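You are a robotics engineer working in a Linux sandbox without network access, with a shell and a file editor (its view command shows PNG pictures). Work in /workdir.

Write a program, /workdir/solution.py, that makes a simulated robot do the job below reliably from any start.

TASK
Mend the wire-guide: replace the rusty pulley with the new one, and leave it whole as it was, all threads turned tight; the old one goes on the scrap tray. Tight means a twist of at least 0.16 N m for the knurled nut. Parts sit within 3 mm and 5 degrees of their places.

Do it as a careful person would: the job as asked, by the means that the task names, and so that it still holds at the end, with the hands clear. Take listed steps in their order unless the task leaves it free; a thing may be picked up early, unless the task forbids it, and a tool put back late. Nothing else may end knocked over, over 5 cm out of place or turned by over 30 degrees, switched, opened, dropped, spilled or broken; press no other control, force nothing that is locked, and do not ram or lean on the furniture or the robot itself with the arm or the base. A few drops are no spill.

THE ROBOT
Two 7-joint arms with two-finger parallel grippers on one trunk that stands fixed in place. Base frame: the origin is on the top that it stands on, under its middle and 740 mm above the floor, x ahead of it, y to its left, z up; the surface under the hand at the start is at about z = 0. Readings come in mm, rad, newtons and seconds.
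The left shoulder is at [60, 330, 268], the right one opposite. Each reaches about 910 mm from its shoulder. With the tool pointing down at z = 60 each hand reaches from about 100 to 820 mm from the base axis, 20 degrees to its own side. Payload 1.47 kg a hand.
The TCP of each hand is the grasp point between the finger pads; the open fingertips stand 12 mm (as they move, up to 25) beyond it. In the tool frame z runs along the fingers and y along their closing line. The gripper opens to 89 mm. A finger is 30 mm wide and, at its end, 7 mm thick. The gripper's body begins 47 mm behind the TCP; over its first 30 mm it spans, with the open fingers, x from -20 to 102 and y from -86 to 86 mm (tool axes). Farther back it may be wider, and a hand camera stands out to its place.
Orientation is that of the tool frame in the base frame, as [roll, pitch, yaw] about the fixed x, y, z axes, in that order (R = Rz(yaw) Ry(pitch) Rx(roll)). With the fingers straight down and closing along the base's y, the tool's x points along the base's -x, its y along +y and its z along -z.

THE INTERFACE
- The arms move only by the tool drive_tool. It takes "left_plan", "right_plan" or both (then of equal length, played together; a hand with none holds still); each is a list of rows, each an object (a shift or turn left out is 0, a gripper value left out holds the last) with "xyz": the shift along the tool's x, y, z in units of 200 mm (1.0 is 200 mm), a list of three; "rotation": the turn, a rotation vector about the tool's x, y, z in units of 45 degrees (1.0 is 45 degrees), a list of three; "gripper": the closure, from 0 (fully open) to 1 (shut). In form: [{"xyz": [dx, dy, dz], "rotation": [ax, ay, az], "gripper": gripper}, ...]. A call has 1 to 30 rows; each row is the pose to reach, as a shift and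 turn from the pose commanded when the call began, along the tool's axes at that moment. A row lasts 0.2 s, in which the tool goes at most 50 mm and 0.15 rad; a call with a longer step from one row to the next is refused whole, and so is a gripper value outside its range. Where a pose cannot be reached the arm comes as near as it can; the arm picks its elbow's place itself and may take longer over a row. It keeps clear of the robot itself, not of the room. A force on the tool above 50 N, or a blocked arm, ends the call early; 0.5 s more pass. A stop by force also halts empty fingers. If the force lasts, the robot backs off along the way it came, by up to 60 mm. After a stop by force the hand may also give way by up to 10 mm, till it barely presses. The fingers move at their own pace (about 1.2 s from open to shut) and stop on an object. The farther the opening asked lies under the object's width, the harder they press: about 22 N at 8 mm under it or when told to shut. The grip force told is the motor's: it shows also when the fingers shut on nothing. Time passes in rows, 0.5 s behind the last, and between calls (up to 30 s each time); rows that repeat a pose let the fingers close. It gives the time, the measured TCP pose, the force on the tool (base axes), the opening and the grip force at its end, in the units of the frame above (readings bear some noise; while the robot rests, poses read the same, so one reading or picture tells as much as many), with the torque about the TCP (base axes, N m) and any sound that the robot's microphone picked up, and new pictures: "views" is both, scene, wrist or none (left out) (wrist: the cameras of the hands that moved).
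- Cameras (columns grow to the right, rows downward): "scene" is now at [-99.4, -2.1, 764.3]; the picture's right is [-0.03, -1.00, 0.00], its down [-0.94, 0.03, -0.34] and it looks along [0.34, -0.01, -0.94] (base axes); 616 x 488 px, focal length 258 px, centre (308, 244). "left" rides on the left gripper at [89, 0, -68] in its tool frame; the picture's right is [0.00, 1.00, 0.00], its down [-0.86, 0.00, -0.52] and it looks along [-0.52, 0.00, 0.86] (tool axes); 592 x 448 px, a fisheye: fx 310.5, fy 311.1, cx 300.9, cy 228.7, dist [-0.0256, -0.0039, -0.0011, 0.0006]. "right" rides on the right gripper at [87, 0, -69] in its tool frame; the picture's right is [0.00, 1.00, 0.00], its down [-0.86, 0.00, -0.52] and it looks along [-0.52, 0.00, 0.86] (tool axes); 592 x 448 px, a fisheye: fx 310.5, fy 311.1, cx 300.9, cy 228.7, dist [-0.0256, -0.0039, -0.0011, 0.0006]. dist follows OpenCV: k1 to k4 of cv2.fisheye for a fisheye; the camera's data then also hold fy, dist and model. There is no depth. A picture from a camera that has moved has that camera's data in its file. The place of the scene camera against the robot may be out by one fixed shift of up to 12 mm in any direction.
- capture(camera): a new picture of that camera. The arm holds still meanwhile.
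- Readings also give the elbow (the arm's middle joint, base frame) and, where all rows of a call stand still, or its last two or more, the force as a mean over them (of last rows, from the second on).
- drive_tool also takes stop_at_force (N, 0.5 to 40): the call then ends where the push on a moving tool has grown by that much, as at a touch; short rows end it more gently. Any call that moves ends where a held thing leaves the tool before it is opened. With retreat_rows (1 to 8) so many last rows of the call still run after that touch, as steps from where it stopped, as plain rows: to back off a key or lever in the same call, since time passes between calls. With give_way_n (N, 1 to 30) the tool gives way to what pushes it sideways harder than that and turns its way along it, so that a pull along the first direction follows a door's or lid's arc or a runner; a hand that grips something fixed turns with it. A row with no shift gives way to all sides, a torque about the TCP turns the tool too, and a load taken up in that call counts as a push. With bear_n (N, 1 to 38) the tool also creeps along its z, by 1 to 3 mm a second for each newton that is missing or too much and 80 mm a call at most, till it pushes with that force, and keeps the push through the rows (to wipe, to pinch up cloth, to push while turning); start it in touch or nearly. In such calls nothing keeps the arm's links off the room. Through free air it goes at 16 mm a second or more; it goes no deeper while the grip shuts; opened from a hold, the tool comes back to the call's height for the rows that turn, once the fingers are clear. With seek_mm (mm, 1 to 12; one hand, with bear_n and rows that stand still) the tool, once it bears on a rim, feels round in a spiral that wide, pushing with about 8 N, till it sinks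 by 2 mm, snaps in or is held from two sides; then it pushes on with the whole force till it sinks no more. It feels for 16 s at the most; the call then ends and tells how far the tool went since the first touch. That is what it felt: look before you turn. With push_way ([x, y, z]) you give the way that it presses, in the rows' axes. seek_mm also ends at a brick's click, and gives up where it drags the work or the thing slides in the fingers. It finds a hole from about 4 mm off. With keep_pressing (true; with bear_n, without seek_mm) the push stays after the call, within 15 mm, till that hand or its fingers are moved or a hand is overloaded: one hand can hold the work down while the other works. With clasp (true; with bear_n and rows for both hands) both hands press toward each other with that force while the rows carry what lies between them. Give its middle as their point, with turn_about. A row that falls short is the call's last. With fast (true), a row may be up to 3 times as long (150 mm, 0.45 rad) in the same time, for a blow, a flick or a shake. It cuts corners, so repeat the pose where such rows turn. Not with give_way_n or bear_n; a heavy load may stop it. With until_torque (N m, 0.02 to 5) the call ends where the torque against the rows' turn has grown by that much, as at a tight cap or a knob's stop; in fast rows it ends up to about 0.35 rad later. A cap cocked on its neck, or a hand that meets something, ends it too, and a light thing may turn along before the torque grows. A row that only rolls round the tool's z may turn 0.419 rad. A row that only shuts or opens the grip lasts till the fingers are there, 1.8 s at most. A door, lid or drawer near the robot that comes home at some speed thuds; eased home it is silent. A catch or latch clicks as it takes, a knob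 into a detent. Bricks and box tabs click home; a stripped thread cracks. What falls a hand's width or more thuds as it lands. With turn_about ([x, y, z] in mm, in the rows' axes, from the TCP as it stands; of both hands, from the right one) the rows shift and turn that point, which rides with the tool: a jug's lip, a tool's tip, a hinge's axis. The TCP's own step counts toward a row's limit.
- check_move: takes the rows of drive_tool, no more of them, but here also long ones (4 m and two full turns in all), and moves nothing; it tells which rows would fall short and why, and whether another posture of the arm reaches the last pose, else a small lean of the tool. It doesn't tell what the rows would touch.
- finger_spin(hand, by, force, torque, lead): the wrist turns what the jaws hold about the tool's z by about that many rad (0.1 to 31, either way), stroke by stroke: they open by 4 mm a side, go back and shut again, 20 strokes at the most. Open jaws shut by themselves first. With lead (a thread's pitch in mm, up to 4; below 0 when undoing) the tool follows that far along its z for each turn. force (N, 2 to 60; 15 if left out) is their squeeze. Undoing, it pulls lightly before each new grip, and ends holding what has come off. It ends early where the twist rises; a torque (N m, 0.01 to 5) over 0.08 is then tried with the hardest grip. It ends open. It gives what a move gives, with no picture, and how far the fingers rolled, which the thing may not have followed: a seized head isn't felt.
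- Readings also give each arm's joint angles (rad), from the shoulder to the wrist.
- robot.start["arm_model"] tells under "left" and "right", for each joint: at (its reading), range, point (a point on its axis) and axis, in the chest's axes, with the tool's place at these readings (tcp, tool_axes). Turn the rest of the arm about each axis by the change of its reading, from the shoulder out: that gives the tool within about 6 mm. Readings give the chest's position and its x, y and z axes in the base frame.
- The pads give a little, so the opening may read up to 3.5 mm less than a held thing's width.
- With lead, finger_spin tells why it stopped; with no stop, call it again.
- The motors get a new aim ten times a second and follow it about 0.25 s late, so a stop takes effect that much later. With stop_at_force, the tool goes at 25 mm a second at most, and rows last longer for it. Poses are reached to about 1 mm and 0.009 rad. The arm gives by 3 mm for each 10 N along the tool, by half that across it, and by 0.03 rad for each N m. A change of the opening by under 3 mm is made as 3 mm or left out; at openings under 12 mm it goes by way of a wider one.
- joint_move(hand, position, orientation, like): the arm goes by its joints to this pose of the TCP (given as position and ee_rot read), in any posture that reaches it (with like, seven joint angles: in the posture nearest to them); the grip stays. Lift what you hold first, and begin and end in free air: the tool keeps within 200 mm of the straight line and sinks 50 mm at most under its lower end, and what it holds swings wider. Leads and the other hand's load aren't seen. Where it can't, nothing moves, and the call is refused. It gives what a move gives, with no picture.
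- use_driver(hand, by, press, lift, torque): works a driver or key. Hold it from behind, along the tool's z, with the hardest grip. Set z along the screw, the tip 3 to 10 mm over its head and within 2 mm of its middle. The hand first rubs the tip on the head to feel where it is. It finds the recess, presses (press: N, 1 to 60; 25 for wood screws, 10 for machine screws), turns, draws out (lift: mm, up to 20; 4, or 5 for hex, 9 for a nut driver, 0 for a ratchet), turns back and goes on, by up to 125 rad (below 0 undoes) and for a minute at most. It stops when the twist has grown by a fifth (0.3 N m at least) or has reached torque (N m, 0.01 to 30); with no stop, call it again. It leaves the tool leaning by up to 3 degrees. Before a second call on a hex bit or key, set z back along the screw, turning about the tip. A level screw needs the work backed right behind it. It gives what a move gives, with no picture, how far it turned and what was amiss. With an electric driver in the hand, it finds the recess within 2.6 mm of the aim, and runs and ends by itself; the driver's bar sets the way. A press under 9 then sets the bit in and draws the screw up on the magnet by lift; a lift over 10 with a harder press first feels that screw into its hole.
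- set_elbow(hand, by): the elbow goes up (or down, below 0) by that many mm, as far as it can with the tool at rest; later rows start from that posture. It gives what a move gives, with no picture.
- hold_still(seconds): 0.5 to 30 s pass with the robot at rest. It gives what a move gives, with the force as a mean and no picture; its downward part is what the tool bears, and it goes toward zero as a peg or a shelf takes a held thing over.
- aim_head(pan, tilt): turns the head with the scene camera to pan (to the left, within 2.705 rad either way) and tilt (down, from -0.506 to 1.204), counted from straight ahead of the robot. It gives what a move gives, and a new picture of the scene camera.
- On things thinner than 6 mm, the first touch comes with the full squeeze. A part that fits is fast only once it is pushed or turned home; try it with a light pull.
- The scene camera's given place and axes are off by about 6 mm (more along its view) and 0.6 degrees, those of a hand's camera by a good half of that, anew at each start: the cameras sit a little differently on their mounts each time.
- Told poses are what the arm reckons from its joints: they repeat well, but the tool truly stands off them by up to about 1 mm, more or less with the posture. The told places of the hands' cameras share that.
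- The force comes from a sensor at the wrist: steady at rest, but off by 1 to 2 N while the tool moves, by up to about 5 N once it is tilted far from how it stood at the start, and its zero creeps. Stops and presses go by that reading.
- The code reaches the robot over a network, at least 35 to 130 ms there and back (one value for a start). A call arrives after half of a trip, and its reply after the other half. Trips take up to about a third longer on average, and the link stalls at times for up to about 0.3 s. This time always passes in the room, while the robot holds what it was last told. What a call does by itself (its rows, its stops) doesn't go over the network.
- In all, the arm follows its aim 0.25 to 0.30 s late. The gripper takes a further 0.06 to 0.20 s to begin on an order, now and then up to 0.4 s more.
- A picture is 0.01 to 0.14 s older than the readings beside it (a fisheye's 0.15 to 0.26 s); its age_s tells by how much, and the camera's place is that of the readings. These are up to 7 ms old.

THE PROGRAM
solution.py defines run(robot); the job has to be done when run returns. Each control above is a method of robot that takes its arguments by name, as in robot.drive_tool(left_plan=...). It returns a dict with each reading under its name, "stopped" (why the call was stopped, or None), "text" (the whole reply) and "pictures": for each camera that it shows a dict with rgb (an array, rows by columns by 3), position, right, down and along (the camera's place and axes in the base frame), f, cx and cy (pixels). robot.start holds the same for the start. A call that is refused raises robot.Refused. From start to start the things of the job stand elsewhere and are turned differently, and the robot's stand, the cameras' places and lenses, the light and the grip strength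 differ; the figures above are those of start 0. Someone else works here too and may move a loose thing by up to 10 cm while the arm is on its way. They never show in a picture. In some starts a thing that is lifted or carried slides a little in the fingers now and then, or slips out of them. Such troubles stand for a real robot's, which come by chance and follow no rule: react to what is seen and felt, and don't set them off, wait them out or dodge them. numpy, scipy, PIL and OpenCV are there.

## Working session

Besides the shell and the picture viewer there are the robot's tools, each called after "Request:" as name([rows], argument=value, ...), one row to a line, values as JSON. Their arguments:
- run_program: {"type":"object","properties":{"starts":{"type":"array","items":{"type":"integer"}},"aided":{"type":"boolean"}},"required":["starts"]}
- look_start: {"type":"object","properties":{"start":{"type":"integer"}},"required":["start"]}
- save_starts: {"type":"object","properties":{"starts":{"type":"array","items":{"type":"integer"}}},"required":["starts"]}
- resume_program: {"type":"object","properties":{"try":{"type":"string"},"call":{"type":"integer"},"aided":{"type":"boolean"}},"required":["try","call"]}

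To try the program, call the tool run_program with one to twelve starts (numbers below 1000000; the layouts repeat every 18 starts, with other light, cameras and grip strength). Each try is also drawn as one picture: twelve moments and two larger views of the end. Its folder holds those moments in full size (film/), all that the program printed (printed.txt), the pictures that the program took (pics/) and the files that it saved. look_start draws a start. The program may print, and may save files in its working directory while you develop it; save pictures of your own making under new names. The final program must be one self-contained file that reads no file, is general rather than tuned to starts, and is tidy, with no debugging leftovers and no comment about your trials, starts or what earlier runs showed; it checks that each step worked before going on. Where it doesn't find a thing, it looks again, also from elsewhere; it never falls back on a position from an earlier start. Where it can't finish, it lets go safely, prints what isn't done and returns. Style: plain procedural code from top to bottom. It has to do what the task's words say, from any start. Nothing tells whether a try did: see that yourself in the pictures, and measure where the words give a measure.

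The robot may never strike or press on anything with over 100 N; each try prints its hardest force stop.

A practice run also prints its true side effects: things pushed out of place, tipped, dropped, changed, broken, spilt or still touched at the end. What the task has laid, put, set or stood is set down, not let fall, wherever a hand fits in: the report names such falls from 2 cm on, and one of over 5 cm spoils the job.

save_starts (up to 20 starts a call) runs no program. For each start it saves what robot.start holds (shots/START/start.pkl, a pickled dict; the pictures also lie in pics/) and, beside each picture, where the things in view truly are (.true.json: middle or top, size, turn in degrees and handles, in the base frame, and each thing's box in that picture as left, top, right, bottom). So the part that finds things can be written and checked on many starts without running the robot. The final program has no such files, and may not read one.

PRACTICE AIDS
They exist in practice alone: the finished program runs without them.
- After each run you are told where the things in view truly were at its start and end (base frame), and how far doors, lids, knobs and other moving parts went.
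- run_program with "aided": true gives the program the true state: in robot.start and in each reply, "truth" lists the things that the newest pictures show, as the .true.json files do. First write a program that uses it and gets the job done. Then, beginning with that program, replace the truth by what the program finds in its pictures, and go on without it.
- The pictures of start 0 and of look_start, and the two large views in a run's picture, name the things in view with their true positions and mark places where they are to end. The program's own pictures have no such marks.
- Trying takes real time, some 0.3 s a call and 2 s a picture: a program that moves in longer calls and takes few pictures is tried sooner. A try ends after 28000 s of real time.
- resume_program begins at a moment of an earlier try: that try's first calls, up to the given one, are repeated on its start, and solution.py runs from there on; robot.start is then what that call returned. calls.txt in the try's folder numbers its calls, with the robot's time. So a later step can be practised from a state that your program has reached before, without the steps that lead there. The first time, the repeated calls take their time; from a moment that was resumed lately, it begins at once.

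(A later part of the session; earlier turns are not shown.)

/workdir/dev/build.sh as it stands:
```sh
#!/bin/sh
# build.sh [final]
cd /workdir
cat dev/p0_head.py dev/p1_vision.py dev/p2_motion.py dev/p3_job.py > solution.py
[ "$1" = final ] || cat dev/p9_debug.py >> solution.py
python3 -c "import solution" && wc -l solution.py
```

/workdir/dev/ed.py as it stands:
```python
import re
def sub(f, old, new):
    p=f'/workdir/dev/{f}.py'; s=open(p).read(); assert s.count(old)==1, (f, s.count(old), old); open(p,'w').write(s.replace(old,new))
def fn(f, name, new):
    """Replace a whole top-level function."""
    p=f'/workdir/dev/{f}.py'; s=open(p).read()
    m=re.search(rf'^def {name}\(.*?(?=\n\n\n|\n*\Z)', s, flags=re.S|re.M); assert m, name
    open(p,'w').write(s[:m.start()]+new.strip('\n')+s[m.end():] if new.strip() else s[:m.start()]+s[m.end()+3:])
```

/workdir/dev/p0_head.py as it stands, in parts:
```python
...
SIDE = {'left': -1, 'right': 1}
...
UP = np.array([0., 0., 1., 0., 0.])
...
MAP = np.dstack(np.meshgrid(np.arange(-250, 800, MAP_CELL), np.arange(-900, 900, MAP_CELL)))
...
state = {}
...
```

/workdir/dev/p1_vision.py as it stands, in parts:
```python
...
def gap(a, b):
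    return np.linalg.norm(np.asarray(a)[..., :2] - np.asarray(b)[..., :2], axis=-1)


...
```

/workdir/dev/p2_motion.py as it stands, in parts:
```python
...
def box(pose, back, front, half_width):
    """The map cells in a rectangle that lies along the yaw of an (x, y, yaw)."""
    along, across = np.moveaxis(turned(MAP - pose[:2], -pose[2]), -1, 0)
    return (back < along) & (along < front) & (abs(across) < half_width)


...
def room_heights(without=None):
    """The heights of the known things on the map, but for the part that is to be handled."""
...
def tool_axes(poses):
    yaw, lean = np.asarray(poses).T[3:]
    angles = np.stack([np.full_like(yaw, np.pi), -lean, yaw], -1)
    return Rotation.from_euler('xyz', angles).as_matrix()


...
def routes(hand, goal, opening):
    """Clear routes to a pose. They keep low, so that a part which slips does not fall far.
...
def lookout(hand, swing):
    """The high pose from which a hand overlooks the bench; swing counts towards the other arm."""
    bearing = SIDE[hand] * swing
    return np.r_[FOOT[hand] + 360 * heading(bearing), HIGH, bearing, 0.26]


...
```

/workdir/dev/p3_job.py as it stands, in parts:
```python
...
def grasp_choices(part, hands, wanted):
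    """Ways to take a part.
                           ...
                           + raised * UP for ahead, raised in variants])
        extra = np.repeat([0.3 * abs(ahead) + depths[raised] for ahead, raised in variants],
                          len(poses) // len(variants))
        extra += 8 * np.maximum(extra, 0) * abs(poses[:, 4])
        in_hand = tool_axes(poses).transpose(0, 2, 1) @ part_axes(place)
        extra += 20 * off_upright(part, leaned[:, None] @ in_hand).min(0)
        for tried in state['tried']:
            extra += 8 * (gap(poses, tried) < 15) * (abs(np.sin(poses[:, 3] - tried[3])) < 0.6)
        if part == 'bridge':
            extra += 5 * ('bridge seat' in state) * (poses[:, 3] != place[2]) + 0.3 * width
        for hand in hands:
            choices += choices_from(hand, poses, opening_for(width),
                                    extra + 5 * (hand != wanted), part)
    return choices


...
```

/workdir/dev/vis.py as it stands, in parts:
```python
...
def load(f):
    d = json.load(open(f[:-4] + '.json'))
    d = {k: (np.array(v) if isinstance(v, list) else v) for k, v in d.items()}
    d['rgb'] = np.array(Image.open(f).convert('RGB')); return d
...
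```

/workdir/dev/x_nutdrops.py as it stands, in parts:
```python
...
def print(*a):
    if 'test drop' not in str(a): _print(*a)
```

Request:
run_program(starts=[400,401,402,403,404,405,406,407,408,409,410,411])

```text
start 400: the program ran to its end; ended at 531 s after 365 calls; force stops 0; side effects: none; picture: runs/033_start400/film.png
truly, at the start (base frame, mm): new pulley middle [91.0, 210.0, 7.0], turned -124.0 degrees; pulley bridge middle [170.0, -56.0, 77.0], turned -90.0 degrees; knurled nut middle [170.0, -30.0, 92.0], turned -90.0 degrees; rusty pulley middle [170.0, -30.0, 65.0], turned -90.0 degrees; scrap tray middle [269.0, -331.0, 14.0], turned 11.0 degrees; leaflet middle [418.0, 15.0, 133.0], turned -94.0 degrees; clamp strap middle [420.0, -470.0, 6.0], turned -93.0 degrees
truly, at the end (base frame, mm): new pulley middle [170.0, -30.0, 65.0], turned -106.0 degrees; pulley bridge middle [170.0, -56.0, 77.0], turned -91.0 degrees; knurled nut middle [170.0, -30.0, 92.0], turned 62.0 degrees; rusty pulley middle [271.0, -330.0, 11.0], turned -146.0 degrees; scrap tray middle [268.0, -331.0, 14.0], turned 11.0 degrees; leaflet middle [418.0, 15.0, 133.0], turned -94.0 degrees
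The wire-guide is mended; the nut was turned to 0.25 N m.

start 401: the program ran to its end; ended at 422 s after 271 calls; force stops 0; side effects: none; picture: runs/033_start401/film.png
truly, at the start (base frame, mm): new pulley middle [261.0, 227.0, 7.0], turned 148.0 degrees; pulley bridge middle [170.0, 44.0, 77.0], turned -90.0 degrees; knurled nut middle [170.0, 70.0, 92.0], turned -90.0 degrees; rusty pulley middle [170.0, 70.0, 65.0], turned -90.0 degrees; scrap tray middle [193.0, -172.0, 14.0], turned 36.0 degrees; leaflet middle [441.0, 74.0, 133.0], turned -97.0 degrees; clamp strap middle [420.0, -370.0, 6.0], turned -93.0 degrees; leaflet middle [751.0, -330.0, 133.0], turned 90.0 degrees; guide wheel carton middle [545.0, 500.0, 25.0], turned -82.0 degrees
truly, at the end (base frame, mm): new pulley middle [170.0, 70.0, 65.0], turned 164.0 degrees; pulley bridge middle [170.0, 44.0, 77.0], turned -90.0 degrees; knurled nut middle [170.0, 70.0, 92.0], turned 55.0 degrees; rusty pulley middle [194.0, -169.0, 11.0], turned -113.0 degrees; scrap tray middle [193.0, -172.0, 14.0], turned 36.0 degrees; leaflet middle [441.0, 74.0, 133.0], turned -97.0 degrees
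The wire-guide is mended; the nut was turned to 0.26 N m.

start 402: the program ran to its end; ended at 594 s after 590 calls; force stops 0; side effects: none; picture: runs/033_start402/film.png
truly, at the start (base frame, mm): new pulley middle [224.0, 117.0, 7.0], turned 76.0 degrees; pulley bridge middle [170.0, 44.0, 77.0], turned -90.0 degrees; knurled nut middle [170.0, 70.0, 92.0], turned -90.0 degrees; rusty pulley middle [170.0, 70.0, 65.0], turned -90.0 degrees; scrap tray middle [50.0, -144.0, 14.0], turned 85.0 degrees; leaflet middle [475.0, 116.0, 133.0], turned -85.0 degrees; guide wheel carton middle [545.0, 500.0, 25.0], turned -82.0 degrees; clamp strap middle [420.0, -370.0, 6.0], turned -93.0 degrees
truly, at the end (base frame, mm): new pulley middle [170.0, 70.0, 65.0], turned 106.0 degrees; pulley bridge middle [170.0, 44.0, 77.0], turned -90.0 degrees; knurled nut middle [170.0, 70.0, 92.0], turned 18.0 degrees; rusty pulley middle [50.0, -143.0, 11.0], turned -94.0 degrees; scrap tray middle [50.0, -144.0, 14.0], turned 85.0 degrees; leaflet middle [476.0, 117.0, 133.0], turned -85.0 degrees
Could not take the nut off: the nut slipped out of the fingers
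The wire-guide is mended; the nut was turned to 0.29 N m.

start 403: the program ran to its end; ended at 435 s after 261 calls; force stops 0; side effects: none; picture: runs/033_start403/film.png
truly, at the start (base frame, mm): new pulley middle [135.0, 166.0, 7.0], turned 85.0 degrees; pulley bridge middle [170.0, 44.0, 77.0], turned -90.0 degrees; knurled nut middle [170.0, 70.0, 92.0], turned -90.0 degrees; rusty pulley middle [170.0, 70.0, 65.0], turned -90.0 degrees; scrap tray middle [75.0, -155.0, 14.0], turned -110.0 degrees; leaflet middle [431.0, 184.0, 133.0], turned -98.0 degrees; guide wheel carton middle [545.0, 500.0, 25.0], turned -82.0 degrees
truly, at the end (base frame, mm): new pulley middle [170.0, 70.0, 65.0], turned -170.0 degrees; pulley bridge middle [170.0, 44.0, 77.0], turned -90.0 degrees; knurled nut middle [170.0, 70.0, 92.0], turned 83.0 degrees; rusty pulley middle [77.0, -158.0, 11.0], turned -82.0 degrees; scrap tray middle [75.0, -155.0, 14.0], turned -110.0 degrees; leaflet middle [431.0, 184.0, 133.0], turned -98.0 degrees
The wire-guide is mended; the nut was turned to 0.26 N m.

start 404: the program ran to its end; ended at 417 s after 246 calls; force stops 0; side effects: none; picture: runs/033_start404/film.png
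truly, at the start (base frame, mm): pulley spacer middle [170.0, 170.0, 52.0], turned -90.0 degrees; new pulley middle [274.0, 150.0, 7.0], turned 87.0 degrees; pulley bridge middle [170.0, 144.0, 77.0], turned -90.0 degrees; knurled nut middle [170.0, 170.0, 92.0], turned -90.0 degrees; rusty pulley middle [170.0, 170.0, 65.0], turned -90.0 degrees; scrap tray middle [164.0, -157.0, 14.0], turned 7.0 degrees; leaflet middle [474.0, 164.0, 133.0], turned -80.0 degrees; guide wheel carton middle [545.0, 600.0, 25.0], turned -82.0 degrees
truly, at the end (base frame, mm): new pulley middle [170.0, 170.0, 65.0], turned 54.0 degrees; pulley bridge middle [170.0, 144.0, 77.0], turned -90.0 degrees; knurled nut middle [170.0, 170.0, 92.0], turned 7.0 degrees; rusty pulley middle [166.0, -156.0, 11.0], turned 4.0 degrees; scrap tray middle [164.0, -157.0, 14.0], turned 7.0 degrees; leaflet middle [474.0, 164.0, 133.0], turned -80.0 degrees
The wire-guide is mended; the nut was turned to 0.25 N m.

start 405: the program ran to its end; ended at 418 s after 245 calls; force stops 0; side effects: none; picture: runs/033_start405/film.png
truly, at the start (base frame, mm): new pulley middle [100.0, 128.0, 7.0], turned 11.0 degrees; pulley bridge middle [170.0, 144.0, 77.0], turned -90.0 degrees; knurled nut middle [170.0, 170.0, 92.0], turned -90.0 degrees; rusty pulley middle [170.0, 170.0, 65.0], turned -90.0 degrees; scrap tray middle [136.0, -108.0, 14.0], turned 32.0 degrees; leaflet middle [458.0, 63.0, 133.0], turned -93.0 degrees; guide wheel carton middle [545.0, 600.0, 25.0], turned -82.0 degrees; clamp strap middle [420.0, -270.0, 6.0], turned -93.0 degrees
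truly, at the end (base frame, mm): new pulley middle [170.0, 170.0, 65.0], turned -137.0 degrees; pulley bridge middle [170.0, 144.0, 77.0], turned -90.0 degrees; knurled nut middle [170.0, 170.0, 92.0], turned 70.0 degrees; rusty pulley middle [139.0, -105.0, 11.0], turned -31.0 degrees; scrap tray middle [136.0, -108.0, 14.0], turned 32.0 degrees; leaflet middle [458.0, 63.0, 133.0], turned -93.0 degrees
The wire-guide is mended; the nut was turned to 0.25 N m.

start 406: the program ran to its end; ended at 397 s after 268 calls; force stops 0; side effects: none; picture: runs/033_start406/film.png
truly, at the start (base frame, mm): new pulley middle [240.0, 132.0, 7.0], turned 145.0 degrees; pulley bridge middle [170.0, 44.0, 77.0], turned -90.0 degrees; knurled nut middle [170.0, 70.0, 92.0], turned -90.0 degrees; rusty pulley middle [170.0, 70.0, 65.0], turned -90.0 degrees; scrap tray middle [296.0, -255.0, 14.0], turned 92.0 degrees; leaflet middle [455.0, 57.0, 133.0], turned -91.0 degrees; clamp strap middle [420.0, -370.0, 6.0], turned -93.0 degrees
truly, at the end (base frame, mm): new pulley middle [170.0, 70.0, 65.0], turned 160.0 degrees; pulley bridge middle [170.0, 44.0, 77.0], turned -90.0 degrees; knurled nut middle [170.0, 70.0, 92.0], turned 67.0 degrees; rusty pulley middle [296.0, -253.0, 11.0], turned -91.0 degrees; scrap tray middle [296.0, -255.0, 14.0], turned 92.0 degrees; leaflet middle [455.0, 57.0, 133.0], turned -91.0 degrees
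The wire-guide is mended; the nut was turned to 0.25 N m.

start 407: the program ran to its end; ended at 477 s after 299 calls; force stops 0; side effects: none; picture: runs/033_start407/film.png
truly, at the start (base frame, mm): new pulley middle [121.0, 221.0, 7.0], turned 171.0 degrees; pulley bridge middle [170.0, 44.0, 77.0], turned -90.0 degrees; knurled nut middle [170.0, 70.0, 92.0], turned -90.0 degrees; rusty pulley middle [170.0, 70.0, 65.0], turned -90.0 degrees; scrap tray middle [282.0, -186.0, 14.0], turned 130.0 degrees; leaflet middle [414.0, 153.0, 133.0], turned -103.0 degrees; guide wheel carton middle [545.0, 500.0, 25.0], turned -82.0 degrees
truly, at the end (base frame, mm): pulley spacer middle [170.0, 70.0, 52.0], turned -90.0 degrees; new pulley middle [170.0, 70.0, 65.0], turned -69.0 degrees; pulley bridge middle [170.0, 44.0, 77.0], turned -90.0 degrees; knurled nut middle [170.0, 70.0, 92.0], turned 68.0 degrees; rusty pulley middle [281.0, -183.0, 11.0], turned -65.0 degrees; scrap tray middle [282.0, -186.0, 14.0], turned 130.0 degrees; leaflet middle [414.0, 153.0, 133.0], turned -103.0 degrees
The wire-guide is mended; the nut was turned to 0.25 N m.

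start 408: the program ran to its end; ended at 463 s after 304 calls; force stops 0; side effects: none; picture: runs/033_start408/film.png
truly, at the start (base frame, mm): pulley spacer middle [170.0, 170.0, 52.0], turned -90.0 degrees; new pulley middle [161.0, 360.0, 7.0], turned -85.0 degrees; pulley bridge middle [170.0, 144.0, 77.0], turned -90.0 degrees; knurled nut middle [170.0, 170.0, 92.0], turned -90.0 degrees; rusty pulley middle [170.0, 170.0, 65.0], turned -90.0 degrees; scrap tray middle [158.0, -142.0, 14.0], turned 21.0 degrees; leaflet middle [468.0, 165.0, 133.0], turned -93.0 degrees; clamp strap middle [420.0, -270.0, 6.0], turned -93.0 degrees
truly, at the end (base frame, mm): pulley spacer middle [170.0, 170.0, 52.0], turned -90.0 degrees; new pulley middle [170.0, 170.0, 65.0], turned -56.0 degrees; pulley bridge middle [170.0, 144.0, 77.0], turned -90.0 degrees; knurled nut middle [170.0, 170.0, 92.0], turned 37.0 degrees; rusty pulley middle [155.0, -144.0, 11.0], turned -86.0 degrees; scrap tray middle [158.0, -142.0, 14.0], turned 21.0 degrees; leaflet middle [468.0, 165.0, 133.0], turned -93.0 degrees
The wire-guide is mended; the nut was turned to 0.27 N m.

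start 409: the program ran to its end; ended at 469 s after 297 calls; force stops 0; side effects: none; picture: runs/033_start409/film.png
truly, at the start (base frame, mm): new pulley middle [199.0, 379.0, 7.0], turned 108.0 degrees; pulley bridge middle [170.0, 144.0, 77.0], turned -90.0 degrees; knurled nut middle [170.0, 170.0, 92.0], turned -90.0 degrees; rusty pulley middle [170.0, 170.0, 65.0], turned -90.0 degrees; scrap tray middle [145.0, -88.0, 14.0], turned -64.0 degrees; leaflet middle [499.0, 110.0, 133.0], turned -88.0 degrees; guide wheel carton middle [545.0, 600.0, 25.0], turned -82.0 degrees
truly, at the end (base frame, mm): new pulley middle [170.0, 170.0, 65.0], turned 105.0 degrees; pulley bridge middle [170.0, 144.0, 77.0], turned -90.0 degrees; knurled nut middle [170.0, 170.0, 92.0], turned 69.0 degrees; rusty pulley middle [144.0, -90.0, 11.0], turned -67.0 degrees; scrap tray middle [145.0, -88.0, 14.0], turned -64.0 degrees; leaflet middle [499.0, 110.0, 133.0], turned -88.0 degrees
The wire-guide is mended; the nut was turned to 0.24 N m.

start 410: the program ran to its end; ended at 478 s after 319 calls; force stops 0; side effects: none; picture: runs/033_start410/film.png
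truly, at the start (base frame, mm): new pulley middle [83.0, 69.0, 7.0], turned 48.0 degrees; pulley bridge middle [170.0, -156.0, 77.0], turned -90.0 degrees; knurled nut middle [170.0, -130.0, 92.0], turned -90.0 degrees; rusty pulley middle [170.0, -130.0, 65.0], turned -90.0 degrees; scrap tray middle [119.0, -497.0, 14.0], turned 11.0 degrees; leaflet middle [459.0, -216.0, 133.0], turned -94.0 degrees; clamp strap middle [420.0, -570.0, 6.0], turned -93.0 degrees
truly, at the end (base frame, mm): new pulley middle [170.0, -130.0, 65.0], turned -44.0 degrees; pulley bridge middle [170.0, -156.0, 77.0], turned -90.0 degrees; knurled nut middle [170.0, -130.0, 92.0], turned 63.0 degrees; rusty pulley middle [123.0, -495.0, 11.0], turned -169.0 degrees; scrap tray middle [119.0, -497.0, 14.0], turned 11.0 degrees; leaflet middle [459.0, -216.0, 133.0], turned -94.0 degrees
The wire-guide is mended; the nut was turned to 0.24 N m.

start 411: the program ran to its end; ended at 2675 s after 2533 calls; force stops 0; side effects: none; picture: runs/033_start411/film.png
truly, at the start (base frame, mm): new pulley middle [92.0, 49.0, 7.0], turned 70.0 degrees; pulley bridge middle [170.0, 44.0, 77.0], turned -90.0 degrees; knurled nut middle [170.0, 70.0, 92.0], turned -90.0 degrees; rusty pulley middle [170.0, 70.0, 65.0], turned -90.0 degrees; scrap tray middle [69.0, -159.0, 14.0], turned -163.0 degrees; leaflet middle [382.0, 69.0, 133.0], turned -103.0 degrees
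truly, at the end (base frame, mm): pulley spacer middle [170.0, 70.0, 52.0], turned -90.0 degrees; new pulley middle [87.0, 30.0, 7.0], turned 72.0 degrees; pulley bridge middle [549.0, -315.0, 5.0], turned 138.0 degrees; knurled nut middle [224.0, 190.0, 10.0], turned -1.0 degrees; rusty pulley middle [68.0, -157.0, 11.0], turned -122.0 degrees; scrap tray middle [69.0, -159.0, 14.0], turned -163.0 degrees
Could not take the bridge off: the bridge slipped out of the fingers
Could not take the bridge off: the bridge does not stay upright on the bench
Could not take the bridge off: the bridge does not stay upright on the bench
Could not take the bridge off: the bridge does not stay upright on the bench
Could not take the bridge off: the bridge does not stay upright on the bench
Could not put the new pulley on: the new pulley slipped out of the fingers
Could not put the new pulley on: no hand can get at the new pulley
Could not put the new pulley on: no hand can get at the new pulley
Could not put the new pulley on: no hand can get at the new pulley
Could not put the new pulley on: no hand can get at the new pulley
Could not put the new pulley on: no hand can get at the new pulley
Could not put the new pulley on: no hand can get at the new pulley
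Not done: put the new pulley on; put the bridge back; screw the nut on tight
```

View /workdir/runs/033_start411/film.png

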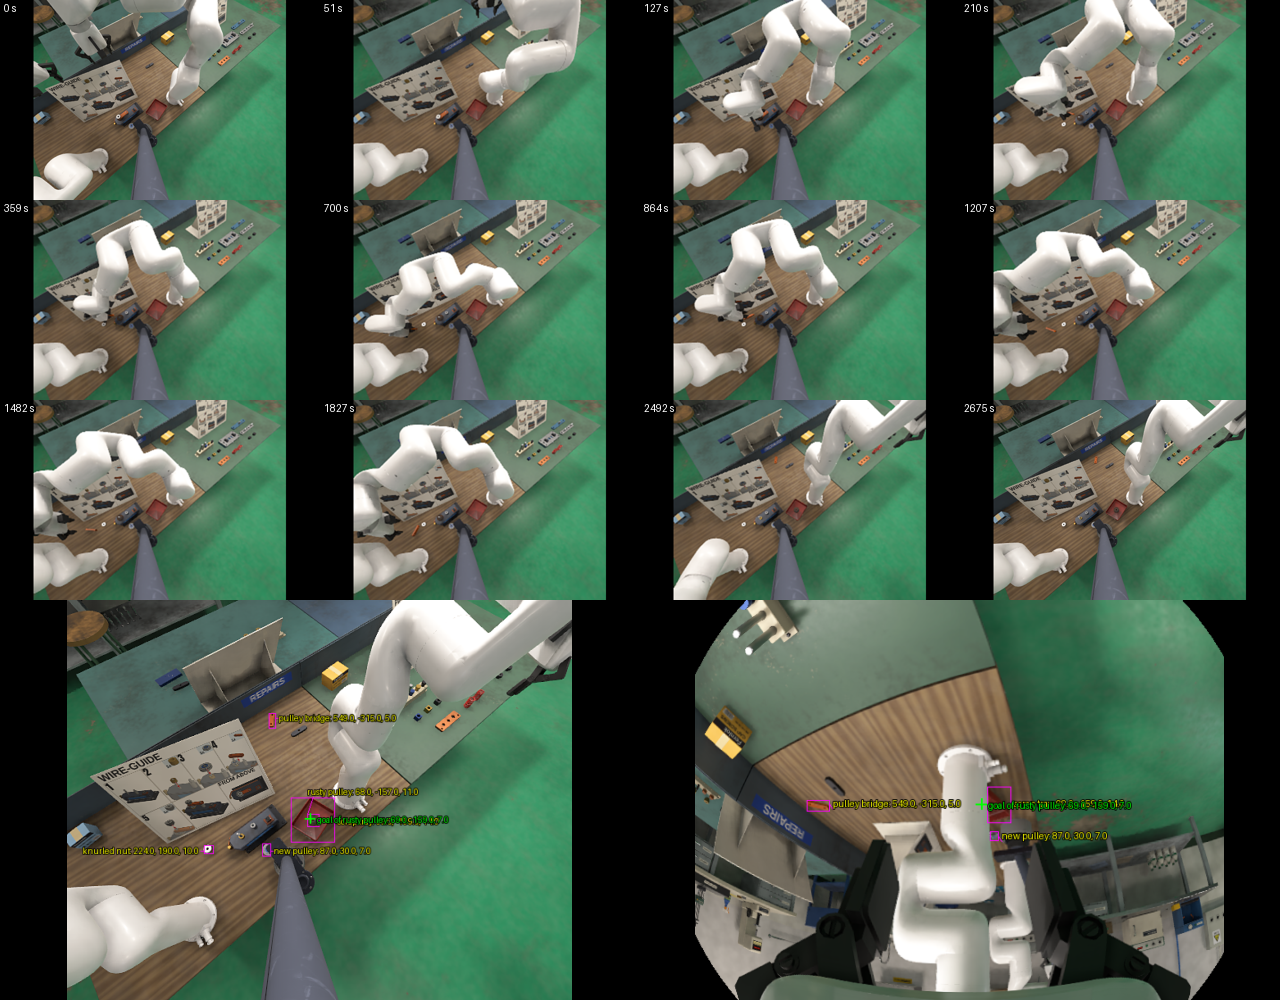

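```bash
cd /workdir && cp solution.py dev/final_033.py; ls runs/033_start411; ls runs/033_start411/pics | wc -l; head -c 600 runs/033_start411/calls.txt; cat dev/p9_debug.py; cat dev/pic.sh dev/lg.sh dev/ev.sh
```

```text
calls.txt
film
film.png
pics
printed.txt
solution.py
538
1 0.8 s drive_tool
2 1.6 s drive_tool
3 5.0 s joint_move
4 6.9 s joint_move
5 10.5 s joint_move
6 13.1 s joint_move
7 13.9 s joint_move
8 14.9 s hold_still
9 15.0 s capture
10 17.4 s joint_move
11 18.4 s hold_still
12 18.5 s capture
13 20.6 s joint_move
14 21.6 s hold_still
15 21.7 s capture
16 23.8 s joint_move
17 26.6 s joint_move
18 28.3 s joint_move
19 29.8 s joint_move
20 30.9 s hold_still
21 30.9 s capture
22 33.3 s joint_move
23 34.3 s hold_still
24 34.4 s capture
25 36.5 s joint_move
26 37.5 s hold_still
27 37.6 s capture
28 39.8 s joint_move
29 41.9 s joint_move
30 43.5 s joint_move
3

# ======== development logging (not part of the final program)
import sys as _sys, time as _time, traceback as _tb, pickle as _pk
np.set_printoptions(precision=2, suppress=True, linewidth=250)
_log = []
def _w(*a):
    with open('log.txt', 'a') as f: f.write(' '.join(str(x) for x in a) + '\n')
class _R:
    def __init__(s, r): s.r = r; s.start = r.start; s.Refused = r.Refused; s.n = 0; s.t = 0; s.elbow = 999; s.fmax = 0
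    def __getattr__(s, name):
        def call(**kw):
            try: r = getattr(s.r, name)(**kw)
            except s.Refused as e:
                _w('  REFUSED', name, str(e)[:300]); raise
            s.n += 1
            hand = kw.get('hand') or kw.get('camera') or ('left' if 'left_plan' in kw else 'right' if 'right_plan' in kw else None)
            if name == 'check_move':
                if 'short' in r['text']: _w(f'  #{s.n} check', hand, r['text'].split('(', 1)[-1][:45], '..', r['text'].split('rad')[-1][:30])
            elif name == 'capture':
                _w(f'  #{s.n} capture', hand, *[f"{k}{[int(c) for c in t['centre']]}{int(t['yaw'])}/{t['tilt']}".replace(' ', '') for t in r.get('truth', []) for k in ('new', 'rusty', 'bridge', 'nut', 'tray', 'leaflet') if k in t['name']])
            elif hand:
                s.t = r['t']; s.elbow = min(s.elbow, r[hand + '_elbow'][2]); s.fmax = max(s.fmax, np.linalg.norm(r[hand + '_force']))
                opts = {k: v for k, v in kw.items() if k not in ('hand', 'position', 'orientation', 'like') and 'plan' not in k}
                ex = [f'{k}={str(v)[:150]}' for k, v in r.items() if not k.startswith(('left', 'right', 'chest', 'head', 'stopped')) and k not in ('t', 'text', 'stopped', 'pictures', 'truth')]
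                _w(f'  #{s.n} {r["t"]}', name[:5], hand[0], len(kw.get(hand + '_plan', [])), ' '.join(f'{k[:4]}{v}' for k, v in opts.items()), r[hand + '_position'], r[hand + '_ee_rot'][1:], 'F', r[hand + '_force'], 'M', r[hand + '_moment'][2], 'w', r[hand + '_gripper_width'], r[hand + '_finger_force'], 'J', np.round(r[hand + '_joint angles'], 1)[::2], 'E', np.int32(r[hand + '_elbow']), (r['stopped'] or '').split('): ')[-1].replace('the force on the tool changed by as much as was asked', 'TOUCH').replace('the commanded pose', 'cmd')[:130].split(' on the row')[0], *ex)
            return r
        return call
def _trace(name, show_result=False):
    f = globals()[name]
    def g(*a, **k):
        args = [x for x in a if isinstance(x, (str, float, int)) or (isinstance(x, np.ndarray) and x.size < 7)]
        if not show_result: _w(name, *args)
        try: r = f(*a, **k)
        except Trouble as e:
            _w('TROUBLE in', name, e); raise
        if show_result: _w('   ', name, *args, '->', *(('%.2f' % r[0], r[1]) if isinstance(r, tuple) else (r,)))
        if name == 'sits_well': _w('    grip', state['grip']['middle'], held_place(a[1]))
        if name == 'calibrate': _w('    mount', state['mount'][a[1]] * [1, 1, 1, 57, 57, 57], state['at'][a[2]])
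        if name == 'survey':
            _w('    survey', state['worker'], state['guide'], state['tray'], state['leaflet'], state['at']['new pulley'])
            im = np.dstack([np.clip(np.maximum(room_heights(), state['fixed']) * 2 + 60 * (room_heights() > 0), 0, 255), state['bare'] * 120, state['clutter'] * 3]).astype(np.uint8)
            cv2.imwrite('map.png', im.transpose(1, 0, 2)[::-1, ::-1]); _pk.dump({k: v for k, v in state.items() if k != 'reply'}, open('state.pkl', 'wb'))
        return r
    globals()[name] = g
for _n in 'survey measure_axle search take_off put_on_tray put_on screw_on calibrate pick lay_aside slide_on unscrew run_down let_go locate'.split(): _trace(_n)
for _n in 'sits_well refit_leaflet find_on_bench find_tray find_leaflet find_guide tighten'.split(): _trace(_n, True)
_fp = find_part
def find_part(view, part, *a):
    r = _fp(view, part, *a)
    if _sys._getframe(1).f_code.co_name in ('calibrate', 'locate'): _w('    found', part, '%.2f' % r[0], r[1])
    return r
_si = sight
def sight(views, part, spot, reach, *a):
    r = _si(views, part, spot, reach, *a)
    if reach == 16: _w('    sight', part, len(views), '%.2f' % r[0], r[1])
    return r
_run = run
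def run(robot):
    r = _R(robot); t0 = _time.process_time()
    try: _run(r)
    except Exception:
        _w(_tb.format_exc()); print(_tb.format_exc()[-600:])
    print(f'calls {r.n} t {r.t} cpu {_time.process_time() - t0:.0f} elbow {r.elbow} fmax {r.fmax:.0f}')
#!/bin/bash
# pic.sh rundir callnumber -> path of the picture taken at that logged call
k=$(grep ' capture ' runs/$1/log.txt | grep -n "#$2 " | cut -d: -f1)
ls runs/$1/pics/*.png | sort -V | sed -n "$((k+3))p"
#!/bin/bash
# lg.sh RUN PATTERN BEFORE AFTER [maxmatches] : compact log excerpt
grep -v "^      fp " runs/$1/log.txt | grep -m ${5:-1} -B$3 -A$4 "$2" | sed -E 's/ J \[[^]]*\]//; s/; cmd.*(one|lies)//; s/ (tray|leaflet)\[[^ ]*//g; s/ E \[[^]]*\]//; s/drive //; s/, /,/g; s/ +/ /g' | cut -c1-${W:-150}
#!/bin/bash
# ev.sh RUN PART FROMPATTERN [n] : event-level log for one part
others=$(echo "new bridge rusty nut tray leaflet" | tr ' ' '\n' | grep -v "^$2" | tr '\n' '|' | sed 's/|$//')
sed -n "/$3/,\$p" runs/$1/log.txt | sed -E "s/ ($others)\[[^ ]*//g" | awk '/ capture /{k=$4; if(k!=last&&k!=""){print $1,k}; last=k; next} / check |hold_|refit|^locate|^let_go|^pick|TROUBLE in (screw_on|put_on|take_off)|grip \[/{next} /#[0-9]/{ if(/TOUCH|left the tool|limit/) print; next} {print}' | sed -E 's/; cmd.*//; s/ F .* w / w /; s/, /,/g; s/ +/ /g; s/drive //; s/stops so far.*//' | cut -c1-${W:-130} | head -${4:-60}
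```

```bash
cd /workdir && dev/build.sh && cat dev/mont.py && ls runs/033_start411/pics | sort -V | sed -n '1,10p' && ls runs/033_start411/pics/*.png | wc -l
```

```text
1620 solution.py
import sys
from PIL import Image
out, cols, sc = sys.argv[1], int(sys.argv[2]), float(sys.argv[3])
ims=[]
for a in sys.argv[4:]:
    if '@' in a:
        f,b=a.split('@'); im=Image.open(f).convert('RGB').crop(tuple(map(int,b.split(','))))
    else: im=Image.open(a).convert('RGB')
    ims.append(im.resize((int(im.width*sc),int(im.height*sc)),Image.BICUBIC))
w=max(i.width for i in ims); h=max(i.height for i in ims)
M=Image.new('RGB',(w*cols,h*((len(ims)+cols-1)//cols)))
for k,i in enumerate(ims): M.paste(i,(w*(k%cols),h*(k//cols)))
M.save(out)
000_left.json
000_left.png
000_right.json
000_right.png
000_scene.json
000_scene.png
011_left.json
011_left.png
015_left.json
015_left.png
269
```

```bash
cd /workdir && python3 dev/mont.py /tmp/m.png 5 0.5 $(ls runs/033_start411/pics/*.png | sort -V | sed -n '18,37p')
```

```text
(no output)
```

View /tmp/m.png

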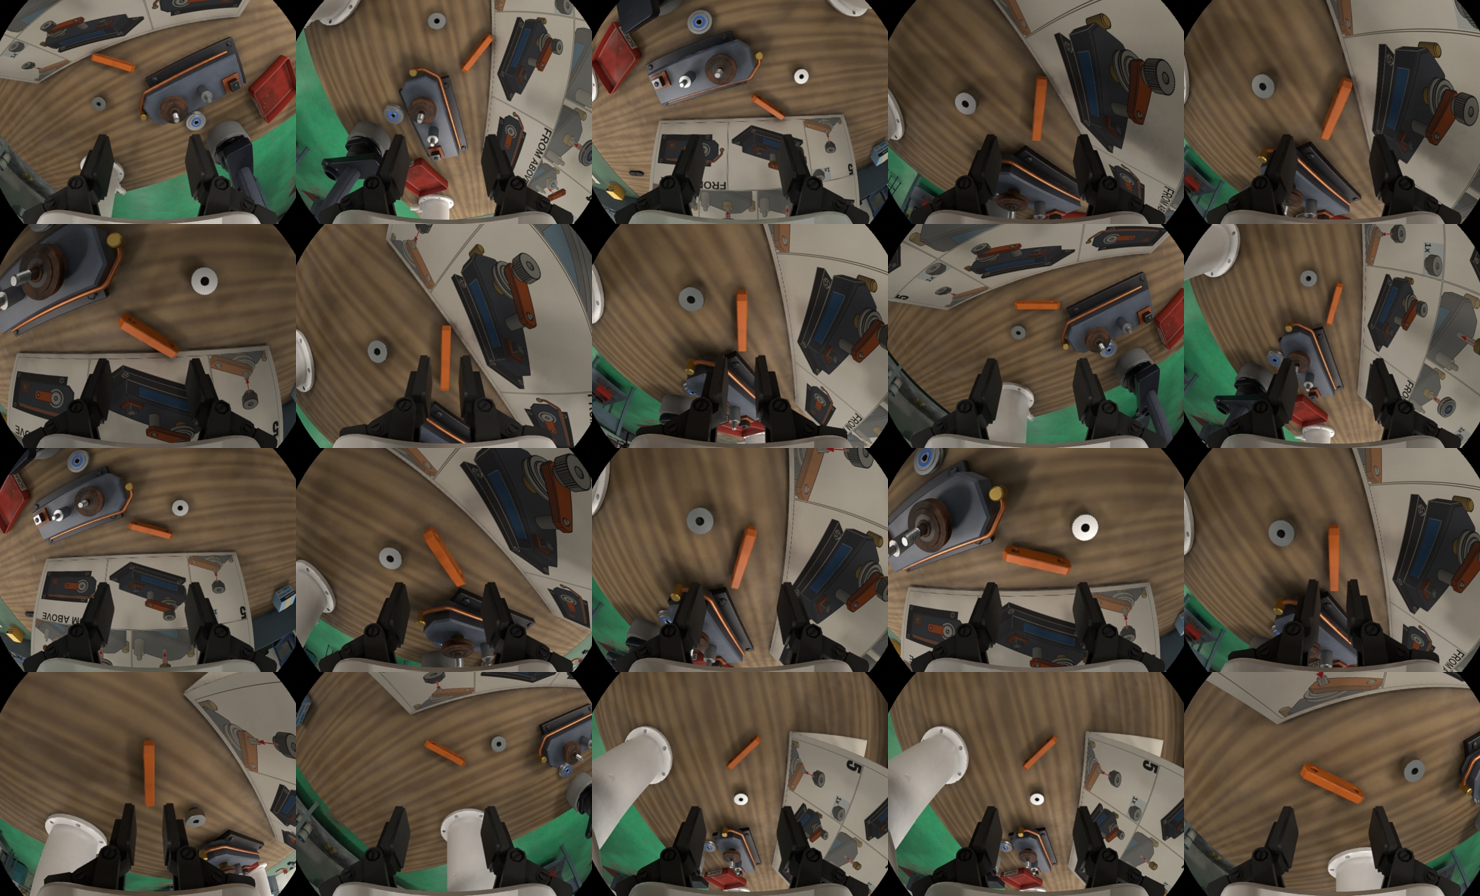

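```bash
cd /workdir && cat dev/lib.py dev/t_cover.py dev/exp.sh; ls dev; python3 -c "print(411%18)"; ls -d runs/*_start{15,33,51,105,213,303,321} 2>/dev/null
```

```text
import pickle, re, sys, glob, time
for f in ('p0_head','p1_vision','p2_motion','p3_job'): exec(compile(open(f'/workdir/dev/{f}.py').read(), f, 'exec'))
np.set_printoptions(precision=2, suppress=True, linewidth=200)
exec(open('/workdir/dev/lib.py').read())
from multiprocessing import Pool
def one(d):
    state.clear(); state.update(pickle.load(open(d + '/state.pkl', 'rb')))
    log = open(d + '/log.txt').read(); out = []; spots = {}
    for part in ('nut', 'bridge'):
        m = re.search(r'take_off %s.*?lay_aside.*?found %s \S+ \[([^]]*)\]' % (part, part), log, re.S)
        state['at'][part] = np.array(m[1].split(), float)
    state['at'].pop('rusty pulley'); rng = np.random.default_rng(0)
    for part in ('new pulley', 'nut', 'bridge'):
        home = state['at'][part].copy(); solid = np.maximum(room_heights(part), state['fixed']) > 0; solid |= ~state['bench']; n = 0; bad = []
        while n < 40:
            p = home + np.r_[rng.uniform(30, 100) * heading(rng.uniform(0, 7)), 0, 0, 0]
            shape = box(p, -42, 42, 15) if part == 'bridge' else gap(MAP, p) < (18 if part == 'nut' else 25)
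            if (shape & solid).any(): continue
            n += 1; state['at'][part] = p
            ch = sorted(grasp_choices(part, SIDE, state['worker']), key=lambda c: c[0]); ok = False
            for c, hand, pose, op in ch[:40:4]:
                l = lookout(hand, 0.5); state['aim'][hand] = (l[:3], tool_axes(l))
                if next(routes(hand, pose + 60 * UP, op), None) is not None: ok = True; break
            if not ok: bad.append((int(p[0]), int(p[1]), len(ch)))
        state['at'][part] = home
        if bad: out.append(f'{part} {len(bad)} {bad[:5]}')
    home = state['tray'].copy(); state['tray'] = np.array([2000., 0, 0]); solid = (np.maximum(room_heights(), state['fixed']) > 0) | ~state['bench']; n = 0; bad = []
    state['held'] = 'rusty pulley'; state['grip'] = dict(middle=np.array([0, 0, 18.]), axes=np.diag([1., -1, -1]), width=41., toppled=False)
    for _ in range(400):
        p = home + np.r_[rng.uniform(30, 100) * heading(rng.uniform(0, 7)), 0]
        if n >= 40 or (box(p, -55, 55, 65) & solid).any(): continue
        n += 1; state['tray'] = p
        poses = carrying_poses([p], TRAY['floor'], p[2] + YAWS, LEANS)
        if not any(carrying_choices(h, poses) for h in SIDE): bad.append((int(p[0]), int(p[1])))
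    if bad: out.append(f'tray {len(bad)}/{n} {bad[:5]}')
    return d[-2:], out
for r in Pool(6).map(one, sorted(glob.glob('runs/024_start*'))+sorted(glob.glob('runs/026_start*'))[1:]): print(r[0], *r[1], sep=' | ')
#!/bin/bash
cd /workdir; cat dev/p0_head.py dev/p1_vision.py dev/p2_motion.py dev/p3_job.py dev/x_$1.py dev/p9_debug.py > solution.py
base.py
build.sh
ed.py
ev.sh
exp.sh
final_033.py
lg.sh
lib.py
mont.py
old015
old019
p0_head.py
p1_vision.py
p2_motion.py
p3_job.py
p9_debug.py
pic.sh
scores.py
slips.py
t_close.py
t_cover.py
t_drops.py
t_survey.py
track.sh
vis.py
x_aim.py
x_dropjob.py
x_drops.py
x_guard.py
x_keepout.py
x_nutdrops.py
x_stuck.py
x_undo.py
15
runs/011_start15
runs/013_start15
runs/015_start15
runs/026_start51
runs/027_start51
runs/030_start303
runs/031_start321
runs/032_start321
```

```bash
cd /workdir && cat > dev/t_edge.py <<'E'
exec(open('/workdir/dev/lib.py').read())
state.update(pickle.load(open('runs/026_start51/state.pkl','rb')))
print(state['guide'], state['at']['new pulley'], state['worker'])
state['bridge seat']=state['at']['bridge'].copy()
state['at']['nut']=np.array([224,190,0,0,0.])
for tilt in (1.08, np.pi/2):
  for p in ((270,150,0.3),(280,200,1.5),(230,270,1.),(400,-250,0.5),(300,-200,2.)):
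    state['at']['bridge']=np.r_[p,0,tilt]
    ch=sorted(grasp_choices('bridge',SIDE,state['worker']),key=lambda c:c[0])
    a=[c for c in ch if c[3]<50][:1]; b=[c for c in ch if c[3]>50][:1]
    print(p, [(round(c[0],1),c[1],c[2][3:],round(c[3])) for c in a+b])
E
python3 dev/t_edge.py
```

```text
[174.32  69.8   -1.55] [91.99 47.63  0.    0.    0.  ] rightTraceback (most recent call last):
  File "/workdir/dev/t_edge.py", line 9, in <module>
    ch=sorted(grasp_choices('bridge',SIDE,state['worker']),key=lambda c:c[0])
              ~~~~~~~~~~~~~^^^^^^^^^^^^^^^^^^^^^^^^^^^^^^^
  File "p3_job", line 277, in grasp_choices
KeyError: 'tried'
```

```bash
cd /workdir && sed -i "s/^state\['bridge seat'\]/state['tried']=[]; state['bridge seat']/" dev/t_edge.py && python3 dev/t_edge.py | sed 's/np.float64//g; s/array//g'
```

```text
[174.32  69.8   -1.55] [91.99 47.63  0.    0.    0.  ] right
(270, 150, 0.3) [((36.4), 'right', ([3.44, 0.  ]), 31)]
(280, 200, 1.5) [((30.6), 'right', ([1.5, 0. ]), 31), ((38.8), 'right', ([3.07, 0.  ]), 88)]
(230, 270, 1.0) [((29.5), 'right', ([1., 0.]), 31), ((29.8), 'right', ([5.71, 0.  ]), 88)]
(400, -250, 0.5) [((27.4), 'right', ([0.5, 0. ]), 31), ((29.1), 'right', ([5.21, 0.  ]), 88)]
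(300, -200, 2.0) [((36.6), 'right', ([5.14, 0.  ]), 31), ((51.8), 'left', ([3.57, 0.  ]), 88)]
(270, 150, 0.3) [((43.2), 'right', ([3.44, 0.  ]), 22)]
(280, 200, 1.5) [((36.7), 'right', ([1.5, 0. ]), 22), ((36.6), 'right', ([3.07, 0.  ]), 88)]
(230, 270, 1.0) [((36.6), 'right', ([1., 0.]), 22), ((36.6), 'right', ([5.71, 0.  ]), 88)]
(400, -250, 0.5) [((34.4), 'right', ([0.5, 0. ]), 22), ((35.9), 'right', ([5.21, 0.  ]), 88)]
(300, -200, 2.0) [((43.5), 'right', ([5.14, 0.  ]), 22), ((47.1), 'left', ([ 3.57, -0.3 ]), 88)]
```

```bash
cd /workdir && python3 - <<'E'
import sys; sys.path.insert(0,'dev')
from ed import *
sub('p3_job', "        if part == 'bridge':\n            extra += 5 *", "        if part == 'bridge' and place[4] <= 0:\n            extra += 5 *")
E
python3 dev/t_edge.py | sed 's/np.float64//g; s/array//g' | tail -5
cat > dev/t_mast.py <<'E'
exec(open('/workdir/dev/lib.py').read())
state.update(pickle.load(open('runs/026_start51/state.pkl','rb'))); state['tried']=[]
state['guide'][:]=(170,70,-np.pi/2)
state['at']['nut']=np.array([224,190,0,0,0.]); state['at'].pop('bridge'); state['at'].pop('rusty pulley')
for y in range(70,-71,-10):
    row=[]
    for x in (78,83,87,92,97):
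        state['at']['new pulley']=np.array([x,y,0,0,0.])
        ch=grasp_choices('new pulley',SIDE,'right')
        row.append('%3d'%len(ch))
    print(y,*row)
E
python3 dev/t_mast.py; cat dev/x_keepout.py | head -40
```

```text
(270, 150, 0.3) [((35.2), 'right', ([3.44, 0.  ]), 22)]
(280, 200, 1.5) [((33.7), 'right', ([1.5, 0. ]), 22), ((8.8), 'right', ([3.07, 0.  ]), 88)]
(230, 270, 1.0) [((33.6), 'right', ([1., 0.]), 22), ((8.8), 'right', ([5.71, 0.  ]), 88)]
(400, -250, 0.5) [((31.4), 'right', ([0.5, 0. ]), 22), ((8.1), 'right', ([5.21, 0.  ]), 88)]
(300, -200, 2.0) [((35.5), 'right', ([5.14, 0.  ]), 22), ((19.3), 'left', ([ 3.57, -0.3 ]), 88)]
70 117 123  98  58  45
60  74  80  71  45  29
50  33  24  15  16   6
40  16   0   0   2   4
30   0   0   0   0   0
20   4   4   4   4   4
10   2   2   4   2   4
0   0   0   4   0   4
-10   0   0   4   0   6
-20   6   0   8   6   4
-30   5  10  18   6   8
-40  51  49  26  16  14
-50  58  60  41  31  10
-60  38  42  30  12   4
-70  25  34  18  12  26


def run(robot):
    import re, pickle
    state.clear()
    state.update(reply=robot.start, aim={}, mount={}, at={}, held=None, active=None, leaflet=None, lost=set(), robot=robot_heights())
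    for hand in SIDE:
        aim_as_measured(hand)
        follow(robot, hand, spaced([aimed(hand), aimed(hand) + (HIGH - aimed(hand)[2]) * UP]))
    for hand in SIDE: swing_to(robot, hand, -1.4)
    for hand in SIDE: park(robot, hand)
    out = []
    for hand in SIDE:
        s = SIDE[hand]
        swing_to(robot, hand, 0.9)
        for b in (0.3, -0.2, -0.7, -1.15, -1.5):
            for z in (30, 110, 200):
                for tw in (-2, -1, 0, 1, 2):
                    poses = [unwound(hand, np.r_[FOOT[OTHER[hand]] + r * heading(s * b), z, s * (1.3 + tw), 0]) for r in np.arange(230, 59, -10)]
                    first = np.r_[260, s * 100, z, poses[0][3], 0]
                    way = np.vstack([np.linspace(aimed(hand), first, 6)[1:], np.linspace(first, poses[0], 5)[1:-1], poses])
                    t = robot.check_move(**{f'{hand}_plan': rows_for(hand, way)})['text']
                    out.append((hand, b, z, tw, way, t))
        park(robot, hand)
    pickle.dump(out, open('keep.pkl', 'wb'))
    pickle.dump(robot.start['arm_model'], open('model.pkl', 'wb'))
```

```bash
cd /workdir && ls runs/033_start411/pics/*.png | sort -V | tail -85 | head -24 | xargs -n1 basename | tr '\n' ' '; python3 dev/mont.py /tmp/m.png 4 0.65 $(ls runs/033_start411/pics/*.png | sort -V | tail -80 | head -12)
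```

```text
1928_right.png 1941_right.png 1946_right.png 1953_right.png 1967_right.png 2035_right.png 2040_right.png 2046_right.png 2052_right.png 2067_right.png 2084_right.png 2090_right.png 2099_right.png 2114_right.png 2119_right.png 2124_right.png 2129_right.png 2134_right.png 2139_right.png 2149_left.png 2152_left.png 2155_left.png 2162_right.png 2165_right.png 
```

View /tmp/m.png

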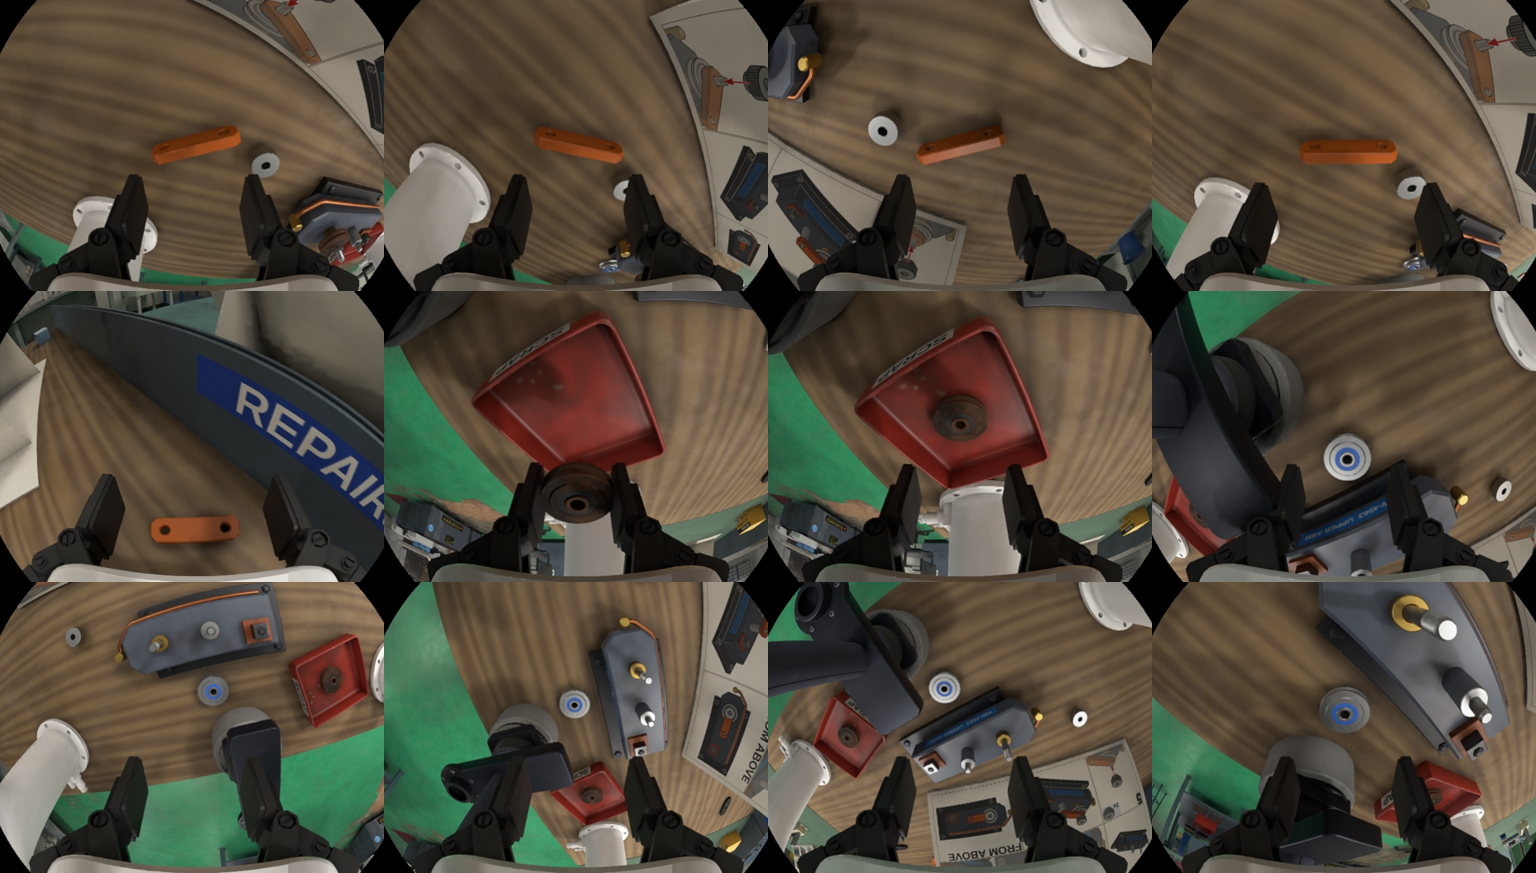

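```bash
cd /workdir && nproc && cat > dev/t_gap.py <<'E'
exec(open('/workdir/dev/lib.py').read())
from multiprocessing import Pool
def one(d):
    state.clear(); state.update(pickle.load(open(d + '/state.pkl', 'rb'))); state['tried'] = []
    out = []; rng = np.random.default_rng(int(d[-2:]))
    for part in ('new pulley', 'nut', 'bridge'):
        state['at'] = {}
        solid = np.maximum(room_heights(part), state['fixed']) > 0; solid |= ~state['bench']; n = 0
        while n < 60:
            p = np.r_[state['guide'][:2] + rng.normal(0, 80, 2), rng.uniform(0, 3.14), 0, 0]
            shape = box(p, -37, 37, 10) if part == 'bridge' else gap(MAP, p) < (13 if part == 'nut' else 20)
            if (shape & solid).any(): continue
            n += 1; state['at'][part] = p
            ch = sorted(grasp_choices(part, SIDE, state['worker']), key=lambda c: c[0]); ok = False
            for c, hand, pose, op in ch[:40:4]:
                l = lookout(hand, 0.5); state['aim'][hand] = (l[:3], tool_axes(l))
                if next(routes(hand, pose + 60 * UP, op), None) is not None: ok = True; break
            out.append((d, part, p, ok, len(ch)))
    return out
res = sum(Pool(6).map(one, sorted(glob.glob('runs/024_start*'))+sorted(glob.glob('runs/026_start*'))[1:]), [])
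pickle.dump(res, open('/tmp/gap.pkl', 'wb'))
for part in ('new pulley', 'nut', 'bridge'):
    r = [x for x in res if x[1] == part]; bad = [x for x in r if not x[3]]
    print(part, len(bad), len(r), [(int(x[2][0]), int(x[2][1])) for x in bad][:45])
E
time python3 dev/t_gap.py | tr -d ' '
```

```text
2
newpulley221080[(95,27),(101,1),(87,-32),(78,17),(75,-7),(74,15),(87,38),(72,23),(91,-9),(77,20),(95,13),(88,-6),(84,-6),(81,11),(99,-14),(111,241),(109,249),(103,-254),(98,36),(98,20),(84,12),(76,16)]
nut91080[(303,80),(309,16),(-34,165),(-51,196),(105,24),(73,28),(64,35),(-24,329),(-28,180)]
bridge251080[(67,-28),(103,-17),(17,141),(-53,192),(28,127),(-30,73),(151,255),(109,203),(87,-66),(91,44),(69,30),(78,-25),(80,-46),(66,24),(138,265),(127,253),(73,243),(117,251),(72,-2),(100,31),(81,10),(138,288),(124,281),(110,242),(73,-57)]
real	5m59.433s
user	10m12.717s
sys	1m30.988s
```

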